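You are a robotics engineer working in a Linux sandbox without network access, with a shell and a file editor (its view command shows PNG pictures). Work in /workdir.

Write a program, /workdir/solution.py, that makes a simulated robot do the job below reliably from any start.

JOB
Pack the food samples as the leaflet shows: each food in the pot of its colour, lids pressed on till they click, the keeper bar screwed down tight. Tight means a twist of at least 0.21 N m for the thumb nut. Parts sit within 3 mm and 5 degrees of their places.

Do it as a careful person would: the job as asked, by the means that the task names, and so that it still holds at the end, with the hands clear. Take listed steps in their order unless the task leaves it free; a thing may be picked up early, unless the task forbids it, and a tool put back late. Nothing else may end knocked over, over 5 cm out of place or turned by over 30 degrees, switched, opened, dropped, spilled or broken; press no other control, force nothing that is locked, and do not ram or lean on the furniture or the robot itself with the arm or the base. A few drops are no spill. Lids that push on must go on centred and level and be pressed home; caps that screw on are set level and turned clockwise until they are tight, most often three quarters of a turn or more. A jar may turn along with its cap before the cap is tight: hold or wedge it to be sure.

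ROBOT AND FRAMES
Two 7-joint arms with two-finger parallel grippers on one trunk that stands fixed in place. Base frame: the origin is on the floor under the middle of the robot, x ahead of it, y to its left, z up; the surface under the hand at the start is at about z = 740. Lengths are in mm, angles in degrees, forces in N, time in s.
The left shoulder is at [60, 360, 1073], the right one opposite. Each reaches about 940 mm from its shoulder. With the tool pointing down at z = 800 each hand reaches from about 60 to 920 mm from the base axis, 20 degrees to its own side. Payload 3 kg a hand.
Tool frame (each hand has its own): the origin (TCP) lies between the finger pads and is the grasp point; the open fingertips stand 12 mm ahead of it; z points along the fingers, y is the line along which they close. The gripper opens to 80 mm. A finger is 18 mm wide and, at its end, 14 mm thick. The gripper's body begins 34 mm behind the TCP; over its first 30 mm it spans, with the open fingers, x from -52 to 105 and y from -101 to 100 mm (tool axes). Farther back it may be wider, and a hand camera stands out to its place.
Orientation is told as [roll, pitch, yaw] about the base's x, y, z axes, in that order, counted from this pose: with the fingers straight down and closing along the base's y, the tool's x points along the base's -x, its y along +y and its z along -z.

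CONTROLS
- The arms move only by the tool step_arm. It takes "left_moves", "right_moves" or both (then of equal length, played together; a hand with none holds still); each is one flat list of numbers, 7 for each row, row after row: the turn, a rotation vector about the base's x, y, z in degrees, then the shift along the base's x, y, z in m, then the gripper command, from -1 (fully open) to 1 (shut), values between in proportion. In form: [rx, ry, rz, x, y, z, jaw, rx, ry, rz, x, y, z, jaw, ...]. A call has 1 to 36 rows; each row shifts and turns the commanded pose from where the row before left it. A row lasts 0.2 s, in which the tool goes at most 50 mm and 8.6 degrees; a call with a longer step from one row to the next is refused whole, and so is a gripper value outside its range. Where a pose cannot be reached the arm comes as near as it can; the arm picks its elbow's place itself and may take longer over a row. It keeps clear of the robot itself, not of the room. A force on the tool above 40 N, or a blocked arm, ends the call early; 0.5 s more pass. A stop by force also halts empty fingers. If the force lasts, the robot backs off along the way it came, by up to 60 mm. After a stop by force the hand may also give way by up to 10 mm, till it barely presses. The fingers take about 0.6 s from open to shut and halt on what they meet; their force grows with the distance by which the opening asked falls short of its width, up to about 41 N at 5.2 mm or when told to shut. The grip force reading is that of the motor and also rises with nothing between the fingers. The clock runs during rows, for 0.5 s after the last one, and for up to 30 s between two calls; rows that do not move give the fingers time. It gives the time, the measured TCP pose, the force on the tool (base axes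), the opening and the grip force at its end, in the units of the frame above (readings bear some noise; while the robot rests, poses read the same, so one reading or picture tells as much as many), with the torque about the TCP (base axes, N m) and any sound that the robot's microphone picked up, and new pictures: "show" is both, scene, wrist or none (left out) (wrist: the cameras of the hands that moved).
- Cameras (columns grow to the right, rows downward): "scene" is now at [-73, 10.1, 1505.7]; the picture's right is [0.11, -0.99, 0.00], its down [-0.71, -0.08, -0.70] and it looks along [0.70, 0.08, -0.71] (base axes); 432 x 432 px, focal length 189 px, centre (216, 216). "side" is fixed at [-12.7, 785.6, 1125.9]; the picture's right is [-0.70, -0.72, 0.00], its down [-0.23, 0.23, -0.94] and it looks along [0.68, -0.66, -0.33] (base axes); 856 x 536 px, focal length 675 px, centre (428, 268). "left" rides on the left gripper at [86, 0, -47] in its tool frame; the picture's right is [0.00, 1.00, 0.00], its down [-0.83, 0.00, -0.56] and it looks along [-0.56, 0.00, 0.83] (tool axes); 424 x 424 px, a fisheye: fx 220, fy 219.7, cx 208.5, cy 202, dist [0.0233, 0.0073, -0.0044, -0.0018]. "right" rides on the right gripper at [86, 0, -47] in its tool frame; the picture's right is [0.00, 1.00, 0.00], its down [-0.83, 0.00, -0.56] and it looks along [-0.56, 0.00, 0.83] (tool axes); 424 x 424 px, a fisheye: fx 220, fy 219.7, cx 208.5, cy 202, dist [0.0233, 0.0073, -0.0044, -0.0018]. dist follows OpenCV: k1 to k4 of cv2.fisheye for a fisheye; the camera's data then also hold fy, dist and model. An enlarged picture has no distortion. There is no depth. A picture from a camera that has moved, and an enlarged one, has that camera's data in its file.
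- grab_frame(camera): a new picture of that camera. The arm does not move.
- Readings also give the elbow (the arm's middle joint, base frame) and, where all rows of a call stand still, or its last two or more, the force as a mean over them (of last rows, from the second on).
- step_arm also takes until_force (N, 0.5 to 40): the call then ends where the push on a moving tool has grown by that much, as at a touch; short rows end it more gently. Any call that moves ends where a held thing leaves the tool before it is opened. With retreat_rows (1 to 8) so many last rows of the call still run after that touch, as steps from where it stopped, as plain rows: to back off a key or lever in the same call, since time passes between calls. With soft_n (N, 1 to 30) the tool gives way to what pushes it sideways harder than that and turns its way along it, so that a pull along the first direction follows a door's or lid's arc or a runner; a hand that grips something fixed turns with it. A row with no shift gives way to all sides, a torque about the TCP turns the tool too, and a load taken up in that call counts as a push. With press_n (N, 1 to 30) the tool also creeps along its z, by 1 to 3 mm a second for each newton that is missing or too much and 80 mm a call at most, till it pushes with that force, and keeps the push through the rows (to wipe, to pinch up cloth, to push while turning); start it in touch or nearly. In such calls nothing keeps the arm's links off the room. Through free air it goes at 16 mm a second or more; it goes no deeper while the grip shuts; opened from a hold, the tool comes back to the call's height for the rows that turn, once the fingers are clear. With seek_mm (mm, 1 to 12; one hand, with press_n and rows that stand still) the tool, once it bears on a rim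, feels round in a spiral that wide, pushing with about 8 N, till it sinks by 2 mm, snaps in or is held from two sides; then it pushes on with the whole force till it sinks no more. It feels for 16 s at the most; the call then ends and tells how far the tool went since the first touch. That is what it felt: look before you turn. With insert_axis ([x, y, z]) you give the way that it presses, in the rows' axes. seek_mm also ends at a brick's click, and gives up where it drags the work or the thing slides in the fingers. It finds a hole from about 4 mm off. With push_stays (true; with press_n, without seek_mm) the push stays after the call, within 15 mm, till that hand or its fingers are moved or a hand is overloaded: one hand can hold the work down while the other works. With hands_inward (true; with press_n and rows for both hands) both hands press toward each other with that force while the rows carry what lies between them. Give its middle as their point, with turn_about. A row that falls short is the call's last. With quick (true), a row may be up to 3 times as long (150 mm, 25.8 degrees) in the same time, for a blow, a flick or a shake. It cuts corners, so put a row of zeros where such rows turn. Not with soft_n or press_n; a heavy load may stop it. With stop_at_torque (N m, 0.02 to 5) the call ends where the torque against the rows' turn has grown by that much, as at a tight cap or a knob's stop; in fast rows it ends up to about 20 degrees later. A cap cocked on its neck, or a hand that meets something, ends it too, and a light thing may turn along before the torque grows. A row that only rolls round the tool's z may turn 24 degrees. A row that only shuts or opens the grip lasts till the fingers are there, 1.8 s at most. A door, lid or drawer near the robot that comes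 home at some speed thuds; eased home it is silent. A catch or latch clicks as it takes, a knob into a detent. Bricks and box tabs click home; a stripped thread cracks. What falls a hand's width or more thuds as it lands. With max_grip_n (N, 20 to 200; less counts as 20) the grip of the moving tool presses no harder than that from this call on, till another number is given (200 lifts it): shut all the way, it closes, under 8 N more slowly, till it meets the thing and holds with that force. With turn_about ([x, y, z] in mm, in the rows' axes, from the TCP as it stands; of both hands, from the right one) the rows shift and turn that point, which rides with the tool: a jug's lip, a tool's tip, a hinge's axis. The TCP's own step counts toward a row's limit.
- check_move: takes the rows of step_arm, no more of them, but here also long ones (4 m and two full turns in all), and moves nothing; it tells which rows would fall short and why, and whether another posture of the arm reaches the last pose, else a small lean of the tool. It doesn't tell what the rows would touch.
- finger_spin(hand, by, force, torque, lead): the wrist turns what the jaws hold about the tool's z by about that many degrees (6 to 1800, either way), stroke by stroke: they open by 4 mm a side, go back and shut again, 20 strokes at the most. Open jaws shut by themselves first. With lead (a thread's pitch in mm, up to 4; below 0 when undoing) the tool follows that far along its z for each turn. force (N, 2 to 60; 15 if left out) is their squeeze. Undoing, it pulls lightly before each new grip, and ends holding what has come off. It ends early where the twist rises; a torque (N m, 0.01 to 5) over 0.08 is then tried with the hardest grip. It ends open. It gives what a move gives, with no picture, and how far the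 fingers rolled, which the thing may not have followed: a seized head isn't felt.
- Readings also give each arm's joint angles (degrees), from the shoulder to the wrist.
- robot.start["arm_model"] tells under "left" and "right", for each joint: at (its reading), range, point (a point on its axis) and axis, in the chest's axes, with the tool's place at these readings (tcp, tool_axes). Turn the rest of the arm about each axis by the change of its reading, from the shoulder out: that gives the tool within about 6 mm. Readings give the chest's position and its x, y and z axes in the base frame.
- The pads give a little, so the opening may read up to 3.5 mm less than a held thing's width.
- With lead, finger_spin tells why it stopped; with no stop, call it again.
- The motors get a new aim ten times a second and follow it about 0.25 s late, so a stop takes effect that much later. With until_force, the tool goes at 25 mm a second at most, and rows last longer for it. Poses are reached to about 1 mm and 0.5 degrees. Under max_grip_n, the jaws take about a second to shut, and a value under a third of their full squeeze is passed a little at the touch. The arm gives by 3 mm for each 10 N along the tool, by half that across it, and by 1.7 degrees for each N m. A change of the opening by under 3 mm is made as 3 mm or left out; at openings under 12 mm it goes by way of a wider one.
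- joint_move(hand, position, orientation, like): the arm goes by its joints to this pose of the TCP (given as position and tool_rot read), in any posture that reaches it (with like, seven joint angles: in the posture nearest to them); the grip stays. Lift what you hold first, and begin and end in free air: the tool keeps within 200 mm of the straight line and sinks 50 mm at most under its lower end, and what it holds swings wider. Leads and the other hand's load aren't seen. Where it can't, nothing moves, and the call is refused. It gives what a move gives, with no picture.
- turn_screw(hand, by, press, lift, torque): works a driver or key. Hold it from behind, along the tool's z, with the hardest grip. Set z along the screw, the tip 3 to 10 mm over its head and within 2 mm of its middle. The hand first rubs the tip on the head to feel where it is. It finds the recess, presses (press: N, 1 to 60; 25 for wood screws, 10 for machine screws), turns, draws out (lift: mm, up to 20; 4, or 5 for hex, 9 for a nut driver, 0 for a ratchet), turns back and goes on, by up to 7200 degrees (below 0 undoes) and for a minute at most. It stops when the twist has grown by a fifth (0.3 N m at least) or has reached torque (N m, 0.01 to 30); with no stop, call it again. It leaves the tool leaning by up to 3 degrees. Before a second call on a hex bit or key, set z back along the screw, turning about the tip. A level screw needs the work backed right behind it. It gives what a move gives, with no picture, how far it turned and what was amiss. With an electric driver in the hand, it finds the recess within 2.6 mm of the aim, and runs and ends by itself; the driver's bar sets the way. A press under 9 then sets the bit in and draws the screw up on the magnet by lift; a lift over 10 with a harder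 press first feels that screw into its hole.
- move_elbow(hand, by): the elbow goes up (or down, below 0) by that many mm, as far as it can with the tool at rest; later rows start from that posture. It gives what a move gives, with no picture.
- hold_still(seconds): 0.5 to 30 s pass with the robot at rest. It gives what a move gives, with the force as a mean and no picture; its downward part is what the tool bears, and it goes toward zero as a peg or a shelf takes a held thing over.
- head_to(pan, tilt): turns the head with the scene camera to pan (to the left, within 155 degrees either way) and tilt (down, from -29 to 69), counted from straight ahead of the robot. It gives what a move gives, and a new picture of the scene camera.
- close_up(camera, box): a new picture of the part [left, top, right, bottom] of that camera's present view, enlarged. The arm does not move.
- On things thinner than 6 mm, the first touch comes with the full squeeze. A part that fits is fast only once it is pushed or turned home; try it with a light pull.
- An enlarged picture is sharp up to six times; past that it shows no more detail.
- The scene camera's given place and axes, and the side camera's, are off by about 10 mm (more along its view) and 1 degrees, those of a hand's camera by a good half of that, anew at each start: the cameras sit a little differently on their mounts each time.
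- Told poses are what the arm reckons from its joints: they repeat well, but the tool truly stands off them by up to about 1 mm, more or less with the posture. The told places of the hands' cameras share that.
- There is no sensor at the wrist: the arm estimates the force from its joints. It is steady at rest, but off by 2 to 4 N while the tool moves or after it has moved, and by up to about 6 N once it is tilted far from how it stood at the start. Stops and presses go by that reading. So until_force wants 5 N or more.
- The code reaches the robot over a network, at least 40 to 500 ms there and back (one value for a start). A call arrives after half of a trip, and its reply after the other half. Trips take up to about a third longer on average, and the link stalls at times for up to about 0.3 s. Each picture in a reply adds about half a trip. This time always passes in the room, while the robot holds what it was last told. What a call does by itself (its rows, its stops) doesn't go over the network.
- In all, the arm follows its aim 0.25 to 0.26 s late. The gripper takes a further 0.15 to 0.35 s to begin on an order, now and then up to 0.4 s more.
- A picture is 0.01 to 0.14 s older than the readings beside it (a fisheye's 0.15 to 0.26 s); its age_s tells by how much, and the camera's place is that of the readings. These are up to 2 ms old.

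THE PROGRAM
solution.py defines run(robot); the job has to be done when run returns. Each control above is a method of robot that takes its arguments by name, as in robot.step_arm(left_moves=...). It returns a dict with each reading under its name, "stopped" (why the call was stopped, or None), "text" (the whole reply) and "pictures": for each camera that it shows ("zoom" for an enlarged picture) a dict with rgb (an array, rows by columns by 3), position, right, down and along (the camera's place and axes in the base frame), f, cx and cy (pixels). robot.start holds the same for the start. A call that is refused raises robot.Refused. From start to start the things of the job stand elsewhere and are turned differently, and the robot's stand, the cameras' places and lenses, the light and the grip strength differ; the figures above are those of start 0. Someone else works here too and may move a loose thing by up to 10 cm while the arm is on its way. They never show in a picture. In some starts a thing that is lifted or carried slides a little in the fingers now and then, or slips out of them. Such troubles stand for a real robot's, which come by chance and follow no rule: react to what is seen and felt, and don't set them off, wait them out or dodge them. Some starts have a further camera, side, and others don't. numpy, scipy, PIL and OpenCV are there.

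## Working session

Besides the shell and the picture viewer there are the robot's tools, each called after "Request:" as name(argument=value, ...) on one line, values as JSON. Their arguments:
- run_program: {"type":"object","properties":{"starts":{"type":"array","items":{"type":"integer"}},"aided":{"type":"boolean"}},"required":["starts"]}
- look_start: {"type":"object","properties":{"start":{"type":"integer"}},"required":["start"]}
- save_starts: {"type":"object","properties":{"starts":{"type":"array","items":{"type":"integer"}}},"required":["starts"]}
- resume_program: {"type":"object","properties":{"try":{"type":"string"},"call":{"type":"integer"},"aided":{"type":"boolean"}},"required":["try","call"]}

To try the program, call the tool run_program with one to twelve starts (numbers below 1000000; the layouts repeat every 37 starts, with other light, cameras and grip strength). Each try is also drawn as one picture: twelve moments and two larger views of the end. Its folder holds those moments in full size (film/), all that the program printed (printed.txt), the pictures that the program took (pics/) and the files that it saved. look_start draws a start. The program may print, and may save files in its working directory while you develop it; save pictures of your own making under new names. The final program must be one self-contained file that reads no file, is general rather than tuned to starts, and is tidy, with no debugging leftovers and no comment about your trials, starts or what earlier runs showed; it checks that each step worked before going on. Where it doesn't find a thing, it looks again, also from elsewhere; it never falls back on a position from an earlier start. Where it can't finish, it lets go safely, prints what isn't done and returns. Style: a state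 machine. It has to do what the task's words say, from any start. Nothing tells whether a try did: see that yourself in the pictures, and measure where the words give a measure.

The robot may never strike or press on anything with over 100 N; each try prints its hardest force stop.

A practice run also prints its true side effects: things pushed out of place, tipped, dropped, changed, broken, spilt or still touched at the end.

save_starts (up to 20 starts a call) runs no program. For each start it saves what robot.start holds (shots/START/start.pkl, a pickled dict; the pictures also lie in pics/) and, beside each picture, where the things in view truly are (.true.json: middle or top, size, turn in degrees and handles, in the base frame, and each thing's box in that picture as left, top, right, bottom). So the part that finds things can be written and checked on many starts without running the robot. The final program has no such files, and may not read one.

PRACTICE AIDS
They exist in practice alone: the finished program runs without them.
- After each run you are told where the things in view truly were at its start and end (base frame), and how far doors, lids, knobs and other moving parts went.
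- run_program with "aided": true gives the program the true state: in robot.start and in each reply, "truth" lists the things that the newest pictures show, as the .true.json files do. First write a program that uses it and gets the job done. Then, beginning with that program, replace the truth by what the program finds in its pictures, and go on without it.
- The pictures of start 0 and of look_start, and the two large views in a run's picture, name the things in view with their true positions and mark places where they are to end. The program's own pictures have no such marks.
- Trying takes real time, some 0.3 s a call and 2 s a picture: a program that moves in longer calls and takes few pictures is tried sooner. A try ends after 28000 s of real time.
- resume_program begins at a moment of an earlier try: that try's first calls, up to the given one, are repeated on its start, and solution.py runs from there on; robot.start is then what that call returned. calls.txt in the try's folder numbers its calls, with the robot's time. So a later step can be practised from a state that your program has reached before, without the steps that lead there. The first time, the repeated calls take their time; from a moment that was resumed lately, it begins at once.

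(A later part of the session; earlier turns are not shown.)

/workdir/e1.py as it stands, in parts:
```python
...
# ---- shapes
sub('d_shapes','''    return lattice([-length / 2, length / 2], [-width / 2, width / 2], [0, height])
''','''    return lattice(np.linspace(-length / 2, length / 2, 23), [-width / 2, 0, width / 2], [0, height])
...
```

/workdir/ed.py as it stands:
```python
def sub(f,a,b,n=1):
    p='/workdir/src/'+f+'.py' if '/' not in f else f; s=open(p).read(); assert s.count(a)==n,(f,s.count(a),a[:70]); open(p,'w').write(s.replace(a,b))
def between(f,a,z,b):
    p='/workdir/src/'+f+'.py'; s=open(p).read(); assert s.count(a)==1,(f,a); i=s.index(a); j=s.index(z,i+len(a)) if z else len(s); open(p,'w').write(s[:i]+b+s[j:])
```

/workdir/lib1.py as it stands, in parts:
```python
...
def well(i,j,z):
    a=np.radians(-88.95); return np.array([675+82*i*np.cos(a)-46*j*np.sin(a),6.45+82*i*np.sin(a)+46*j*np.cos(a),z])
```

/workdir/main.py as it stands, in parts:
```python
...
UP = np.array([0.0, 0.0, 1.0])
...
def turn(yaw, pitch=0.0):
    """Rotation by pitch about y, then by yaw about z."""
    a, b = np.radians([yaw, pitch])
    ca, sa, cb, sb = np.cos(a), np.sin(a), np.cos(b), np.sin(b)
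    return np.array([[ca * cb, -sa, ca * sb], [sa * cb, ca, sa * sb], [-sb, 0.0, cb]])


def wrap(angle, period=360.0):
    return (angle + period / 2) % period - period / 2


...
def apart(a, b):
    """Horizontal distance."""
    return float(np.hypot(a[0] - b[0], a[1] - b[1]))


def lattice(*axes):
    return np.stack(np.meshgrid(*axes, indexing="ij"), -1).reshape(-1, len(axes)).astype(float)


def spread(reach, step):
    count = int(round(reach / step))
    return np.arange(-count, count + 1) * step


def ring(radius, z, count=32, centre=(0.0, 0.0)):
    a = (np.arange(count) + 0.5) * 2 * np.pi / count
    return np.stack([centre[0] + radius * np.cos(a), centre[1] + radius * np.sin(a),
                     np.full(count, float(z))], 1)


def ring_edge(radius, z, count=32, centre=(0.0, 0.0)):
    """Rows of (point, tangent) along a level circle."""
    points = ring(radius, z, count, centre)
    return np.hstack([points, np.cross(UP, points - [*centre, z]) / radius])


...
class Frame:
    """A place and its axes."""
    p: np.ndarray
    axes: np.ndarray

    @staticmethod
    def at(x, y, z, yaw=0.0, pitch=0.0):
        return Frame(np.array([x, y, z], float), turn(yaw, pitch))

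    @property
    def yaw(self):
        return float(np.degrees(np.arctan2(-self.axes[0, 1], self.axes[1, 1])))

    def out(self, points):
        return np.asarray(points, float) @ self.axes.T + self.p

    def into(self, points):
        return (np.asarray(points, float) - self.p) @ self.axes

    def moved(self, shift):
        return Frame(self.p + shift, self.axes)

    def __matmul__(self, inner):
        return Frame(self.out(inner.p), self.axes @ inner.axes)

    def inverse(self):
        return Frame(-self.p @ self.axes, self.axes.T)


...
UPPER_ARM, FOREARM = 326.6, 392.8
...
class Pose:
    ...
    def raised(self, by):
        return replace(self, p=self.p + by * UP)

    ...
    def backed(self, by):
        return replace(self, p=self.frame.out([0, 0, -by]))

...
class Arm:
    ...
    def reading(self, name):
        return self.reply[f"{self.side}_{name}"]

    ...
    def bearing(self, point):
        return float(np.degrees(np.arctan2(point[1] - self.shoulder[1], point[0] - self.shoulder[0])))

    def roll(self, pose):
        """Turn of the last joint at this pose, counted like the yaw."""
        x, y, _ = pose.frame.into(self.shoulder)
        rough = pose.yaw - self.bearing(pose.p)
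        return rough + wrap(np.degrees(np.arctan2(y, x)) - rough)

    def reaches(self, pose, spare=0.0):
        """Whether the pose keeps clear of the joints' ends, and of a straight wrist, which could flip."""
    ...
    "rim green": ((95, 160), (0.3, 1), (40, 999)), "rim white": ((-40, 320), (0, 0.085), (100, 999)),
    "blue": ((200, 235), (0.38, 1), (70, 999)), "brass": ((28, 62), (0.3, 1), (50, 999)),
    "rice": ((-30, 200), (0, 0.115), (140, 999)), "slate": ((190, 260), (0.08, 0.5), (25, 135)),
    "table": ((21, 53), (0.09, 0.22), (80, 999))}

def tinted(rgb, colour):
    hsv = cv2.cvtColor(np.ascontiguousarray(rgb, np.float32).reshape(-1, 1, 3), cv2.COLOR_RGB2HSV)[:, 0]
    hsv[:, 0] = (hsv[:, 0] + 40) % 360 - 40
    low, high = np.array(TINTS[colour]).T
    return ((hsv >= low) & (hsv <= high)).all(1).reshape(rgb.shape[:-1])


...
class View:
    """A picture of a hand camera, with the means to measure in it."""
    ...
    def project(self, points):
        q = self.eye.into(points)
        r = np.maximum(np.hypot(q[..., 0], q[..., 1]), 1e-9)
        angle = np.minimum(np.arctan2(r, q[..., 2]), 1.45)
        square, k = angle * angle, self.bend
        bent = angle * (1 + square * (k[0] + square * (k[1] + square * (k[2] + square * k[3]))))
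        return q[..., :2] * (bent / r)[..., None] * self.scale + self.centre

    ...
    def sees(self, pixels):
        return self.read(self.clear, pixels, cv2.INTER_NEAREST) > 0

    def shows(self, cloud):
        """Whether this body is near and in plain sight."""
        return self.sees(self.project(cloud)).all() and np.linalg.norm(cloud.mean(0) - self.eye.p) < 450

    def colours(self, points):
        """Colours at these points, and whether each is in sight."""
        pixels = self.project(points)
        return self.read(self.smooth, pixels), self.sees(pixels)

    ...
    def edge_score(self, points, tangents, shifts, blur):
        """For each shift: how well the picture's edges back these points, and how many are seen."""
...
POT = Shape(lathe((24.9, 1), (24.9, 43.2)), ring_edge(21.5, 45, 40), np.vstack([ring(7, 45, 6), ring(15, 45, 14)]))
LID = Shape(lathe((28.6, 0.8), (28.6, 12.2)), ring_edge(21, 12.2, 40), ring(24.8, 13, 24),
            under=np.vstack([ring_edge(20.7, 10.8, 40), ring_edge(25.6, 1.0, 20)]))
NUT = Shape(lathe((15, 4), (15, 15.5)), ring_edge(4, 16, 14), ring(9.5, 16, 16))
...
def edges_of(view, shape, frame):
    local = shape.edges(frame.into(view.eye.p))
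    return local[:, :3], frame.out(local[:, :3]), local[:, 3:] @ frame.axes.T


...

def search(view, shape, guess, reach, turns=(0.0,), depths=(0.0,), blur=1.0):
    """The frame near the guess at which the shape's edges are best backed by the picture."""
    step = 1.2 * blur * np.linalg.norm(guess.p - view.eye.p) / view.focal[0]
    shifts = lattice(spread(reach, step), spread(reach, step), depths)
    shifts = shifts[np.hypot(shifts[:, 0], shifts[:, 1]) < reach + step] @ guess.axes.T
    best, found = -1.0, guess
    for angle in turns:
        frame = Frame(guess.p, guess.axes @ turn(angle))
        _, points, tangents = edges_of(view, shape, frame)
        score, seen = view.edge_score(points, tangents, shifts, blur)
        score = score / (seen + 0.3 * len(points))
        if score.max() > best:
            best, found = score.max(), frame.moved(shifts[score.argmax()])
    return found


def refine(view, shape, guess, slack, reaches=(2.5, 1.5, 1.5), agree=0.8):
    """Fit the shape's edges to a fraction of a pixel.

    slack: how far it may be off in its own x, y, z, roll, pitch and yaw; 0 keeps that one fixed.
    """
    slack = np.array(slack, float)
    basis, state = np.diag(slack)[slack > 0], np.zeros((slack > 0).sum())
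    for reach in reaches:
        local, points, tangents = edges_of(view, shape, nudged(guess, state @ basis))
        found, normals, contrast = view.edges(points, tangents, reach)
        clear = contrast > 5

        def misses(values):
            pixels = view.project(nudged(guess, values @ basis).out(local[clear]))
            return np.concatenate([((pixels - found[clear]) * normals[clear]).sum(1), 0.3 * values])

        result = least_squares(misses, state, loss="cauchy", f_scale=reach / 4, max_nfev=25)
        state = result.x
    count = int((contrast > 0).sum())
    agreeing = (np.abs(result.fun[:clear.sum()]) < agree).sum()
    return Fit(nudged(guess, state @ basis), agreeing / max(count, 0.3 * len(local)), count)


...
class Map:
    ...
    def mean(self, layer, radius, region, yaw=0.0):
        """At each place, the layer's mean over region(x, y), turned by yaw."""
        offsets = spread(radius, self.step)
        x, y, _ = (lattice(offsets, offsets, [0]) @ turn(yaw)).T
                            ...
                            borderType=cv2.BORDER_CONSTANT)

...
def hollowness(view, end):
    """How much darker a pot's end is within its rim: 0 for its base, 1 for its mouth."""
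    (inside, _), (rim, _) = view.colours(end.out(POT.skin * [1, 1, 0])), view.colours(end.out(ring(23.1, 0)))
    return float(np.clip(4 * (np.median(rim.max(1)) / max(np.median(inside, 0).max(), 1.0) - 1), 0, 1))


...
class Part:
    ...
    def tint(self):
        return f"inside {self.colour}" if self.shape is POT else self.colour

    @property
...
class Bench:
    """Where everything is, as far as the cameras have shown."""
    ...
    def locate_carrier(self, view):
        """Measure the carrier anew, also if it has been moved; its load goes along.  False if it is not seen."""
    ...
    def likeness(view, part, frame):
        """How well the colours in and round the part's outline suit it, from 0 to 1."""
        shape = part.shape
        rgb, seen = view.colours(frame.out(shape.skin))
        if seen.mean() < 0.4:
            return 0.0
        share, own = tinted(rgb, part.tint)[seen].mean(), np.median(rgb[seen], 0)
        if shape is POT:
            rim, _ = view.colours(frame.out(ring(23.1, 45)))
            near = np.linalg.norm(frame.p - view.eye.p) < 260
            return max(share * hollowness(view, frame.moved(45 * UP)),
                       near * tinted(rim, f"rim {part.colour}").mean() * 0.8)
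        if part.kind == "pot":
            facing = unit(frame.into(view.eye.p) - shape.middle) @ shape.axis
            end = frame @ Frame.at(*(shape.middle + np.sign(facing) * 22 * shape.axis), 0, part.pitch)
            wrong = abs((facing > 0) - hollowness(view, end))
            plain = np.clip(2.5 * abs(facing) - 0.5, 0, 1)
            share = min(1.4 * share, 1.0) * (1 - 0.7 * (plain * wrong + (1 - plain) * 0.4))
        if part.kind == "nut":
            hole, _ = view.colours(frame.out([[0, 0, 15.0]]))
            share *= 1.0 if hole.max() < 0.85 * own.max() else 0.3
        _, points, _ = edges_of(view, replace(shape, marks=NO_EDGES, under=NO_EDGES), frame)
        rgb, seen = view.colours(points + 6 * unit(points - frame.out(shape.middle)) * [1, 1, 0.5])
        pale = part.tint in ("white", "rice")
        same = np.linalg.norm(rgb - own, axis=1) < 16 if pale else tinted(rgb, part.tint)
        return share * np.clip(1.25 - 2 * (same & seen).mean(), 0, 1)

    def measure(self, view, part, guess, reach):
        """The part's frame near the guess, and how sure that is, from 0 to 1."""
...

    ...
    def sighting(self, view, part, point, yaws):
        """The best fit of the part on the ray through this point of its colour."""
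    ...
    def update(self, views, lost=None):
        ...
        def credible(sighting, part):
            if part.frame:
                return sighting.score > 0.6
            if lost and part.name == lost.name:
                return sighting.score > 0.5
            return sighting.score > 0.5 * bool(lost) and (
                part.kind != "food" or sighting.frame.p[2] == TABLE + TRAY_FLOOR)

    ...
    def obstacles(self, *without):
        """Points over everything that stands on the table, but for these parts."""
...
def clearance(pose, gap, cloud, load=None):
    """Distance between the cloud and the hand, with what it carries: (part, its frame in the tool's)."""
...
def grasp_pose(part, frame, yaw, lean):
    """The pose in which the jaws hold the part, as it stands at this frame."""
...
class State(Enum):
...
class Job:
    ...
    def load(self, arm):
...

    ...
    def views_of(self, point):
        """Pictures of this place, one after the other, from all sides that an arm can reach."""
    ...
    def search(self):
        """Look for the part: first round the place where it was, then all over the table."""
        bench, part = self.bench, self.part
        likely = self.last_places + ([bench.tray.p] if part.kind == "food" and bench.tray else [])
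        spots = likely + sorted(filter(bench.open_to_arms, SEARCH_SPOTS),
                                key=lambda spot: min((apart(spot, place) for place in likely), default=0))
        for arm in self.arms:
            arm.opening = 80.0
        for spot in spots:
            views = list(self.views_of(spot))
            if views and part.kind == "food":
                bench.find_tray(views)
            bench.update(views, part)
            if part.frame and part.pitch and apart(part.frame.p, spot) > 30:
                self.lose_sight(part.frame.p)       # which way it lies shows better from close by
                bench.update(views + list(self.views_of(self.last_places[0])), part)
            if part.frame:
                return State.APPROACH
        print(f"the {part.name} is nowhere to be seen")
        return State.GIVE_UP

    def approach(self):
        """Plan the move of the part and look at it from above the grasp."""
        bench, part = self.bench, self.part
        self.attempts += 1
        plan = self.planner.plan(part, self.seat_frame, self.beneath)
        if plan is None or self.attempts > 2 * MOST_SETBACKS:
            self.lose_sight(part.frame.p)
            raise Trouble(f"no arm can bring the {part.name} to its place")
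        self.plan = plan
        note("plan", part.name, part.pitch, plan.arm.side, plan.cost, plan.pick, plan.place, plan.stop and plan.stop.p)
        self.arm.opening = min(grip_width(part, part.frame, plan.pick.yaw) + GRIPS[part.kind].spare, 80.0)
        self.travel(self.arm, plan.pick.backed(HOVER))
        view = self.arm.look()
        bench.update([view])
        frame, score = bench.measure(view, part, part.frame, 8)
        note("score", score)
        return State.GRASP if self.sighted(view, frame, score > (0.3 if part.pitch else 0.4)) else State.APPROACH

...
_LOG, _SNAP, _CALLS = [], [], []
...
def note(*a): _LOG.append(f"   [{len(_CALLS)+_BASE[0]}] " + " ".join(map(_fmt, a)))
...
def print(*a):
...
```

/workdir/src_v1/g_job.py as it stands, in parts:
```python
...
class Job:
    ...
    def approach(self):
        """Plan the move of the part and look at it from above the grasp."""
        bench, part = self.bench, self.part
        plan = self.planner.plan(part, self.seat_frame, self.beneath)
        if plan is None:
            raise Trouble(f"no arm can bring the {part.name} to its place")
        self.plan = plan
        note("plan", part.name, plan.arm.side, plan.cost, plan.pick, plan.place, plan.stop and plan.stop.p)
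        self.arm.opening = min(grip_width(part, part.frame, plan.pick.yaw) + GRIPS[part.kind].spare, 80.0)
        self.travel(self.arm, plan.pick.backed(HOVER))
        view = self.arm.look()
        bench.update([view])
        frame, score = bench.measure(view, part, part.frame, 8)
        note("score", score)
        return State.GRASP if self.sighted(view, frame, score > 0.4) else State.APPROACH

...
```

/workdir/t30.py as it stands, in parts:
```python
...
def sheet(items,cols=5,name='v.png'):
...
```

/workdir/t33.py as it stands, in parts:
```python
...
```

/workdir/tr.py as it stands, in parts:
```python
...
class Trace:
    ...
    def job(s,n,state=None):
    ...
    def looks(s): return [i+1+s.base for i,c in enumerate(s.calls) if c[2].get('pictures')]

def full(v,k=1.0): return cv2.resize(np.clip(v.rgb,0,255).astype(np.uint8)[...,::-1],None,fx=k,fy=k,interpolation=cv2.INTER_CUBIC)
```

```bash
cd /workdir && python3 - <<'E'
from ed import *
between('d_shapes','def search(view, shape','def refine(','''def best_backed(views, shape, guess, reach, turns=(0.0,), depths=(0.0,), blur=1.0):
    """The frame near the guess at which the shape's edges are best backed by these pictures, and how well."""
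    step = 1.2 * blur * min(np.linalg.norm(guess.p - view.eye.p) / view.focal[0] for view in views)
    shifts = lattice(spread(reach, step), spread(reach, step), depths)
    shifts = shifts[np.hypot(shifts[:, 0], shifts[:, 1]) < reach + step] @ guess.axes.T
    best, found = -1.0, guess
    for angle in turns:
        frame, score = Frame(guess.p, guess.axes @ turn(angle)), 0.0
        for view in views:
            _, points, tangents = edges_of(view, shape, frame)
            backing, seen = view.edge_score(points, tangents, shifts, blur)
            score = score + backing / (seen + 0.3 * len(points)) / len(views)
        if score.max() > best:
            best, found = score.max(), frame.moved(shifts[score.argmax()])
    return found, best


def search(view, *terms, **options):
    return best_backed([view], *terms, **options)[0]


''')
sub('e_bench','''    return float(np.clip(4 * (np.median(rim.max(1)) / max(np.median(inside, 0).max(), 1.0) - 1), 0, 1))''',
'''    return float(np.clip(2.5 * (np.median(rim.max(1)) / max(np.median(inside, 0).max(), 1.0) - 1.15), 0, 1))''')
sub('e_bench','''            return max(share * hollowness(view, frame.moved(45 * UP)),
                       near * tinted(rim, f"rim {part.colour}").mean() * 0.8)
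''','''            share = max(share, near * tinted(rim, f"rim {part.colour}").mean() * 0.8)
            return share * hollowness(view, frame.moved(45 * UP))
''')
sub('e_bench','''    @staticmethod
    def candidates(''','''    def make_out(self, views, part):
        """Settle how a part lies that may have fallen: only its true posture suits all the views at once."""
        views, readings = [view for view in views if view.shows(part.frame.out(part.shape.hull))], []
        for posture in part.postures if views else ():
            shape = posture.shape
            rough, _ = best_backed(views, shape, part.frame, 14, spread(90 * bool(shape.period), 10), blur=1.5)
            for half_turn in (0, 180)[:1 + bool(shape.period)]:
                frame, backing = best_backed(views, shape, rough, 2.5, half_turn + spread(6 * bool(shape.period), 2))
                likeness = np.mean([self.likeness(view, posture, frame) for view in views])
                readings.append((backing ** 2 * likeness * (0.8 if posture.pitch else 1.0), posture.pitch, frame))
        note("make out", part.name, len(views), *[f"{p}:{f.p.round()} y{f.yaw:.0f} {s:.3f}" for s, p, f in readings])
        if readings:
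            _, part.pitch, part.frame = max(readings, key=lambda reading: reading[0])

    @staticmethod
    def candidates(''')
E
cat > t37.py <<'E'
from t30 import *
D=pickle.load(open('pots.pkl','rb')); B=Bench([]); import re
def test(tag,p,pitch,f,vs):
    p.pitch=180; p.frame=Frame.at(*f.p+[4,-5,0]); t=time.time(); B.make_out(vs,p)
    s=[float(x) for x in re.findall(r' (\d\.\d\d\d)',main._LOG[-1])]; ok=p.pitch==pitch and (pitch!=90 or abs(wrap(p.frame.yaw-f.yaw))<10)
    o=sorted(s)
    if s and (pitch or not ok or o[-1]<2*o[-2]): print(tag,pitch,len(vs),'OK ' if ok else 'BAD',s,'%.1f'%(o[-1]/max(o[-2],1e-3)),'%.1fmm %.1fs'%(apart(p.frame.p,f.p),time.time()-t))
for run,c,pitch,f,vs in D:
    for sub in ([vs[:3],vs[3:]] if len(vs)>4 else [vs]): test(run+c,B.pots[c],pitch,f,sub)
T=Trace('045_start98'); j=T.job(525)
test('lid',B.lids[0],180,Frame.at(660,527.6,740),[T.view(n,j) for n in (521,523,525)])
test('lid',B.lids[0],180,Frame.at(666,533.6,740),[T.view(n,j) for n in (1025,1027,1029)])
T=Trace('046_start98'); test('lid',B.lids[0],90,Frame.at(719.3,507.5,740,-87),[T.view(n,j) for n in (550,552,554)])
T=Trace('045_start81'); 
for l in open(T.d+'/log.txt'):
    m=re.match(r'\s*\[(\d+)\] lost lid 0:\[(.*?)\]',l)
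    if m:
        n=int(m[1]); j=T.job(n); vs=[T.view(k,j) for k in T.looks() if k<=n][-3:]
        for lid in j.bench.lids:
            if lid.frame and not lid.seated: test('lid0',B.lids[0],0,lid.frame,vs); print(main._LOG[-1][:200])
E
python3 t37.py
```

```text
047_start74orange 90 3 OK  [0.0, 0.158, 0.112, 0.078] 1.4 0.8mm 0.2s
047_start74orange 90 4 OK  [0.0, 0.171, 0.107, 0.083] 1.6 0.8mm 0.3s
047_start74brown 90 3 OK  [0.0, 0.158, 0.105, 0.103] 1.5 1.1mm 0.2s
047_start74brown 90 4 OK  [0.0, 0.172, 0.128, 0.067] 1.3 1.0mm 0.3s
047_start74brown 180 3 OK  [0.0, 0.082, 0.05, 0.27] 3.3 0.7mm 0.2s
047_start74brown 180 4 OK  [0.0, 0.055, 0.052, 0.267] 4.9 0.7mm 0.3s
047_start74white 90 3 OK  [0.0, 0.092, 0.07, 0.048] 1.3 1.3mm 0.2s
047_start74white 90 4 OK  [0.0, 0.101, 0.07, 0.038] 1.4 0.8mm 0.3s
047_start74red 90 3 OK  [0.0, 0.185, 0.111, 0.092] 1.7 1.7mm 0.2s
047_start74red 90 4 OK  [0.0, 0.215, 0.117, 0.09] 1.8 0.7mm 0.3s
047_start74red 180 3 OK  [0.0, 0.082, 0.048, 0.278] 3.4 1.0mm 0.2s
047_start74red 180 4 OK  [0.0, 0.051, 0.05, 0.269] 5.3 0.4mm 0.3s
047_start74green 90 3 OK  [0.0, 0.199, 0.096, 0.089] 2.1 0.7mm 0.2s
047_start74green 90 4 OK  [0.0, 0.18, 0.132, 0.094] 1.4 1.2mm 0.3s
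047_start74yellow 90 3 OK  [0.0, 0.159, 0.113, 0.069] 1.4 0.7mm 0.2s
047_start74yellow 90 4 OK  [0.0, 0.164, 0.1, 0.084] 1.6 1.3mm 0.3s
047_start74yellow 180 3 OK  [0.0, 0.063, 0.03, 0.221] 3.5 1.5mm 0.2s
047_start74yellow 180 4 OK  [0.0, 0.041, 0.041, 0.214] 5.2 1.5mm 0.3s
048_start92orange 90 3 OK  [0.0, 0.179, 0.133, 0.08] 1.3 1.0mm 0.2s
048_start92orange 90 4 OK  [0.0, 0.184, 0.1, 0.072] 1.8 0.8mm 0.3s
048_start92orange 180 3 OK  [0.0, 0.071, 0.034, 0.238] 3.4 0.7mm 0.2s
048_start92orange 180 4 OK  [0.0, 0.039, 0.038, 0.219] 5.6 0.8mm 0.3s
048_start92brown 90 3 OK  [0.0, 0.117, 0.196, 0.085] 1.7 1.2mm 0.2s
048_start92brown 90 4 OK  [0.0, 0.1, 0.169, 0.084] 1.7 1.0mm 0.3s
048_start92white 90 3 OK  [0.0, 0.089, 0.15, 0.054] 1.7 0.7mm 0.2s
048_start92white 90 4 OK  [0.0, 0.082, 0.132, 0.048] 1.6 1.4mm 0.3s
048_start92white 180 3 OK  [0.0, 0.045, 0.029, 0.157] 3.5 0.7mm 0.2s
048_start92white 180 4 OK  [0.0, 0.043, 0.032, 0.145] 3.4 0.4mm 0.3s
048_start92red 90 3 OK  [0.0, 0.206, 0.145, 0.086] 1.4 1.5mm 0.2s
048_start92red 90 4 OK  [0.0, 0.202, 0.102, 0.092] 2.0 1.5mm 0.3s
048_start92yellow 90 3 OK  [0.0, 0.178, 0.087, 0.072] 2.0 1.3mm 0.2s
048_start92yellow 90 4 OK  [0.0, 0.185, 0.127, 0.072] 1.5 0.8mm 0.3s
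79brown 90 3 OK  [0.0, 0.135, 0.106, 0.099] 1.3 0.7mm 0.2s
79brown 90 4 OK  [0.0, 0.157, 0.08, 0.078] 2.0 0.8mm 0.3s
79brown 180 2 OK  [0.004, 0.111, 0.033, 0.263] 2.4 0.7mm 0.2s
start36cbrown 0 1 OK  [0.148, 0.081, 0.078, 0.023] 1.8 1.1mm 0.1s
start74cbrown 0 1 OK  [0.15, 0.076, 0.06, 0.027] 2.0 0.6mm 0.1s
lid 180 3 BAD [0.207, 0.005, 0.011, 0.193] 1.1 1.3mm 0.2s
lid 180 3 BAD [0.272, 0.009, 0.011, 0.225] 1.2 0.7mm 0.2s
lid 90 3 OK  [0.004, 0.249, 0.16, 0.004] 1.6 0.6mm 0.2s
   [0] make out lid 3 0:[451. 335. 740.] y-0 0.281 90:[448. 313. 740.] y-96 0.004 90:[448. 313. 740.] y84 0.003 180:[453. 338. 740.] y-0 0.100
```

```bash
cd /workdir && python3 - <<'E'
from ed import *
sub('c_view','''    "blue": ((200, 235), (0.38, 1), (70, 999)), "brass": ((28, 62), (0.3, 1), (50, 999)),
''','''    "blue": ((200, 235), (0.38, 1), (70, 999)), "inside blue": ((200, 235), (0.42, 1), (22, 999)),
''')
sub('c_view','''    "table": ((21, 53), (0.09, 0.22), (80, 999))}''','''    "brass": ((28, 62), (0.3, 1), (50, 999)), "table": ((21, 53), (0.09, 0.22), (80, 999))}''')
sub('e_bench','''        return f"inside {self.colour}" if self.shape is POT else self.colour
''','''        hollow = self.shape is POT or self.kind == "lid" and self.pitch
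        return f"inside {self.colour}" if hollow else self.colour
''')
sub('e_bench','''            near = np.linalg.norm(frame.p - view.eye.p) < 260
            share = max(share, near * tinted(''','''            share = max(share, (distance < 260) * tinted(''')
sub('e_bench','''        shape = part.shape
        rgb, seen = view.colours(frame.out(shape.skin))
''','''        shape, distance = part.shape, np.linalg.norm(frame.p - view.eye.p)
        rgb, seen = view.colours(frame.out(shape.skin))
''')
sub('e_bench','''        if part.kind == "nut":
            hole, _''','''        if part.kind == "lid" and part.pitch != 90 and distance < 340:
            window, seen = view.colours(frame.out(ring(18.3, 2.2 if part.pitch else 12.2)))
            share *= np.clip(1.1 - 2.5 * (tinted(window, "inside blue") & seen).mean(), 0, 1)
        if part.kind == "nut":
            hole, _''')
E
python3 t37.py | tail -5; python3 t33.py | head -7
cat > t38.py <<'E'
from t30 import *
import re
R={}
for d in sorted(glob.glob('runs/045_start*')):
    T=Trace(d[5:]); j=T.job(10**6); B=j.bench; sc=None
    for l in open(d+'/log.txt'):
        m=re.match(r'\s*\[(\d+)\] score (\S+)',l)
        if m: sc=float(m[2]); continue
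        m=re.match(r'\s*\[(\d+)\] sight (.*?) \[(.*?)\] .* (\S+) True',l)
        if m and sc and ('lid' in m[2] or 'pot' in m[2]) and int(m[1])<526+1000*('98' not in d):
            p=[p for p in B.parts if p.name==m[2]][0]; p.pitch=0; s=B.measure(T.view(int(m[1]),j),p,Frame.at(*map(float,m[3].split())),2)[1]; R.setdefault(p.kind,[]).append((round(s,2),sc,d[-3:],m[1]))
        sc=None
        m=re.match(r'\s*\[(\d+)\] check (.*?) \[(.*?)\] (\S+)',l)
        if m and ('lid' in m[2] or 'pot' in m[2]):
            n=int(m[1]); jj=T.job(n,'CHECK'); v=T.view(n,j); jj.bench.locate_carrier(v); s=B.measure(v,jj.part,jj.seat_frame,5)[1]; R.setdefault('check '+jj.part.kind,[]).append((round(s,2),float(m[4]),d[-3:],m[1]))
for k,v in R.items(): print(k,len(v),sorted(v)[:9])
E
python3 t38.py
```

```text
start74cbrown 0 1 OK  [0.15, 0.076, 0.06, 0.027] 2.0 0.6mm 0.1s
lid 180 3 OK  [0.073, 0.005, 0.009, 0.161] 2.2 0.8mm 0.2s
lid 180 3 OK  [0.038, 0.01, 0.012, 0.193] 5.1 1.4mm 0.2s
lid 90 3 OK  [0.0, 0.249, 0.16, 0.001] 1.6 0.6mm 0.2s
   [0] make out lid 3 0:[451. 335. 740.] y-0 0.281 90:[448. 313. 740.] y-96 0.004 90:[448. 313. 740.] y84 0.003 180:[453. 338. 740.] y-0 0.092
506 [(0, '0.98'), (90, '0.06'), (180, '0.17')]
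508 [(0, '0.96'), (90, '0.00'), (180, '0.03')]
521 [(0, '0.00'), (90, '0.00'), (180, '0.42')]
523 [(0, '0.43'), (90, '0.00'), (180, '0.22')]
525 [(0, '0.06'), (90, '0.29'), (180, '0.91')]
527 [(0, '0.00'), (90, '0.16'), (180, '0.97')]
529 [(0, '0.00'), (90, '0.00'), (180, '0.79')]
pot 84 [(0.0, 0.33, 't79', '85'), (0.0, 0.46, 't79', '102'), (0.0, 0.56, 't79', '150'), (0.0, 0.57, 't79', '216'), (0.0, 0.58, 't79', '190'), (0.0, 0.59, 't79', '163'), (0.0, 0.59, 't79', '203'), (0.0, 0.61, 't79', '176'), (0.0, 0.63, 't79', '137')]
check pot 68 [(0.0, 0.0, 't79', '125'), (0.0, 0.0, 't79', '127'), (0.0, 0.0, 't79', '129'), (0.0, 0.22, 't79', '123'), (0.36, 0.36, 't92', '150'), (0.37, 0.37, 't98', '75'), (0.38, 0.38, 't36', '73'), (0.47, 0.47, 't74', '152'), (0.48, 0.48, 't87', '148')]
lid 63 [(0.96, 0.96, '119', '418'), (0.98, 0.98, 't74', '382'), (0.98, 0.98, 't80', '398'), (0.98, 0.98, 't98', '506'), (0.99, 0.98, 't81', '363'), (0.99, 0.99, 't81', '335'), (0.99, 0.99, 't81', '389'), (0.99, 0.99, 't81', '417'), (0.99, 0.99, 't81', '508')]
check lid 59 [(0.84, 0.84, 't80', '422'), (0.86, 0.86, 't81', '415'), (0.86, 0.86, 't98', '415'), (0.88, 0.88, '101', '347'), (0.88, 0.88, '109', '394'), (0.88, 0.88, '119', '385'), (0.88, 0.88, 't36', '362'), (0.88, 0.88, 't74', '380'), (0.88, 0.88, 't74', '438')]
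```

```bash
cd /workdir && python3 - <<'E'
from ed import *
sub('d_shapes','ring_edge(25.6, 1.0, 20)','ring_edge(25.6, 1.0, 12)')
E
cat > t39.py <<'E'
from t30 import *
import re
R={}
def sc(B,vs,p):
    q=replace(p); B.make_out(vs,q); s=[float(x) for x in re.findall(r' (\d\.\d\d\d)',main._LOG[-1])]
    n=int(re.search(r'make out \D+(\d+)',main._LOG[-1])[1]); return (max(s),n,q.pitch) if s else None
for d in sorted(glob.glob('runs/045_start*'))+['runs/042_start29','runs/047_start74','runs/048_start92']:
    T=Trace(d[5:]); k=0
    for l in open(d+'/log.txt'):
        m=re.match(r'\s*\[(\d+)\] lost (.*?) \d',l)
        if not m: continue
        k+=1
        n=int(m[1]); j=T.job(n); vs=[T.view(x,j) for x in T.looks() if x<=n][-3:]; B=j.bench
        for p in B.parts if k<4 else ():
            if p.frame and not p.seated and p is not j.part or p.frame and p.kind in('nut','food') and not p.seated:
                r=sc(B,vs,p)
                if r and r[1]>1: R.setdefault(p.name if p.kind!='pot' else 'pot',[]).append(r)
        C=re.findall(r'(\d+):\[(.*?)\] y(\S+) (\S+)',l); p=[p for p in B.parts if p.name==m[2]][0]; P0=list(map(float,C[0][1].split()))
        for c in C[1:]:
            P=list(map(float,c[1].split()))
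            if apart(P,P0)>25:
                View.shows,old=(lambda s,c:s.sees(s.project(c)).all()),View.shows
                r=sc(B,vs,replace(p,pitch=int(c[0]),frame=Frame.at(*P,float(c[2])))); View.shows=old
                if r: R.setdefault('false',[]).append((*r,p.name,c[3]))
for k,v in R.items(): print(k,len(v),sorted(v,reverse=k=='false')[:8],sum(x[2]!=0 for x in v))
E
python3 t39.py
```

```text
pot 18 [(0.163, 3, 0), (0.192, 2, 0), (0.219, 2, 0), (0.25, 2, 0), (0.259, 2, 0), (0.281, 3, 0), (0.322, 2, 0), (0.338, 3, 0)] 0
lid 21 [(0.227, 2, 0), (0.259, 2, 0), (0.3, 2, 0), (0.302, 2, 0), (0.309, 3, 0), (0.313, 3, 0), (0.315, 3, 0), (0.321, 3, 0)] 0
false 20 [(0.075, 1, 90, 'green pot', '0.34'), (0.054, 1, 90, 'brown pot', '0.27'), (0.034, 1, 90, 'brown pot', '0.26'), (0.028, 1, 90, 'brown pot', '0.27'), (0.022, 1, 90, 'brown pot', '0.36'), (0.022, 1, 90, 'brown pot', '0.29'), (0.021, 1, 90, 'brown pot', '0.51'), (0.018, 1, 90, 'brown pot', '0.28')] 13
carrot 1 [(0.246, 2, 0)] 0
chayote 2 [(0.173, 3, 0), (0.258, 2, 0)] 0
thumb nut 1 [(0.298, 3, 0)] 0
rice 1 [(0.19, 3, 0)] 0
watermelon 1 [(0.235, 3, 0)] 0
corn 1 [(0.26, 3, 0)] 0
keeper bar 1 [(0.295, 3, 0)] 0
```

```bash
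cd /workdir && python3 - <<'E'
from ed import *
sub('e_bench','''        """Settle how a part lies that may have fallen: only its true posture suits all the views at once."""
''','''        """Settle how a part lies that has been found again: only its true posture suits all the views at once.

        False if no posture does.
        """
''')
sub('e_bench','''        if readings:
            _, part.pitch, part.frame = max(readings, key=lambda reading: reading[0])
''','''        _, part.pitch, part.frame = max(readings + [(0.06, 0, None)], key=lambda reading: reading[0])
        return part.frame is not None
''')
sub('e_bench','''            return sighting.score > 0.5 * bool(lost) and (''','''            return sighting.score > 0.5 * bool(lost or len(views) == 1) and (''')
between('g_job','''            if part.frame and part.pitch and apart(part.frame.p, spot) > 30:''','''        print(f"the {part.name} is nowhere''','''            if part.frame and apart(part.frame.p, spot) > 50:
                views += self.views_of(part.frame.p)
            if part.frame and bench.make_out(views, part):
                return State.APPROACH
''')
sub('g_job','score > (0.3 if part.pitch else 0.4)) else','score > 0.4) else')
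E
cat > t40.py <<'E'
from t30 import *
T=Trace('045_start78'); n=[n for n,s,_ in T.snaps if s=='APPROACH'][-2]; j=T.job(n,'APPROACH'); p=j.part; B=j.bench; P=j.planner; a=j.arms[1]
print(n,p.frame.p,B.leaflet.p,B.leaflet.yaw,B.leaflet.into(p.frame.p),a.shoulder,apart(a.shoulder,p.frame.p))
cl=B.obstacles(p); b=a.bearing(p.frame.p)
for lean in (24,30,36,42,48,54,60):
  for yaw in (b+180,b-180,b-195):
    q=grasp_pose(p,p.frame,yaw,lean); x,y,z=q.frame.into(a.shoulder); out,back=np.hypot(x,y)-88,-z-207; span=np.hypot(out,back)
    el=np.arccos(min((span**2+FOREARM**2-UPPER_ARM**2)/(2*FOREARM*span),1)); print(lean,'%.0f span %.0f bend %.0f roll %.0f'%(yaw,span,np.degrees(np.arctan2(out,back)-el)-12,a.roll(q)),[a.reaches(w,11) for w in (q,q.backed(100),q.raised(60))],'%.1f'%clearance(q,66,cl),a.roll_range)
L=[k for k in T.looks() if k<=n][-3:]; sheet([(full(T.view(k,j)),k) for k in L],3)
E
python3 t40.py; grep "red pot" runs/045_start78/log.txt | head -8 | cut -c1-150
```

```text
136 [941.92 217.44 740.  ] [790. -46. 740.] -3.0000000000000004 [137.92 271.03   0.  ] [  60.17  359.99 1073.  ] 893.195513322037
24 171 span 738 bend 43 roll 180 [np.False_, np.False_, np.False_] 0.0 [-195.  105.]
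24 -189 span 738 bend 43 roll -180 [np.False_, np.True_, np.False_] 0.0 [-195.  105.]
24 -204 span 740 bend 45 roll -199 [np.False_, np.True_, np.False_] 0.0 [-195.  105.]
30 171 span 726 bend 36 roll 180 [np.False_, np.False_, np.False_] 0.0 [-195.  105.]
30 -189 span 726 bend 36 roll -180 [np.False_, np.True_, np.True_] 0.0 [-195.  105.]
30 -204 span 729 bend 38 roll -201 [np.False_, np.True_, np.False_] 0.0 [-195.  105.]
36 171 span 717 bend 24 roll 180 [np.False_, np.False_, np.False_] 0.0 [-195.  105.]
36 -189 span 717 bend 24 roll -180 [np.True_, np.True_, np.True_] 0.0 [-195.  105.]
36 -204 span 720 bend 30 roll -204 [np.False_, np.True_, np.True_] 0.0 [-195.  105.]
42 171 span 711 bend 12 roll 180 [np.False_, np.False_, np.False_] 0.0 [-195.  105.]
42 -189 span 711 bend 12 roll -180 [np.True_, np.True_, np.True_] 0.0 [-195.  105.]
42 -204 span 713 bend 17 roll -207 [np.False_, np.False_, np.True_] 0.0 [-195.  105.]
48 171 span 709 bend 3 roll 180 [np.False_, np.False_, np.False_] 0.0 [-195.  105.]
48 -189 span 709 bend 3 roll -180 [np.True_, np.False_, np.True_] 0.0 [-195.  105.]
48 -204 span 710 bend 8 roll -213 [np.False_, np.False_, np.False_] 0.0 [-195.  105.]
54 171 span 710 bend -4 roll 180 [np.False_, np.False_, np.False_] 0.0 [-195.  105.]
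54 -189 span 710 bend -4 roll -180 [np.True_, np.False_, np.True_] 0.0 [-195.  105.]
54 -204 span 709 bend 1 roll -221 [np.False_, np.False_, np.False_] 0.0 [-195.  105.]
60 171 span 714 bend -10 roll 180 [np.False_, np.False_, np.False_] 0.0 [-195.  105.]
60 -189 span 714 bend -10 roll -180 [np.False_, np.False_, np.False_] 0.0 [-195.  105.]
60 -204 span 709 bend -4 roll -232 [np.False_, np.False_, np.False_] 0.0 [-195.  105.]
   [105] plan red pot 0 left 19.94 <[880. 237. 784.] y-48 l-18> <[760. 247. 784.] y-15 l-18> [762. 246. 740.]
   [107] sight red pot [880.5  234.22 740.  ] [0. 0. 0.] -0.00 True
   [109] sight red pot [877.15 232.11 740.  ] [-3.35 -2.11  0.  ] -0.00 False
   [109] !! grasp: the red pot is not where it was
   [112] !! approach: no arm can bring the red pot to its place
   [116] lost red pot 0:[942. 217. 740.] y-0 1.02 90:[942. 221. 740.] y-58 0.64 180:[942. 218. 740.] y-0 0.32
   [116] !! approach: no arm can bring the red pot to its place
   [120] lost red pot 0:[942. 217. 740.] y-0 0.97 90:[938. 218. 740.] y-31 0.60 180:[942. 218. 740.] y-0 0.28
```

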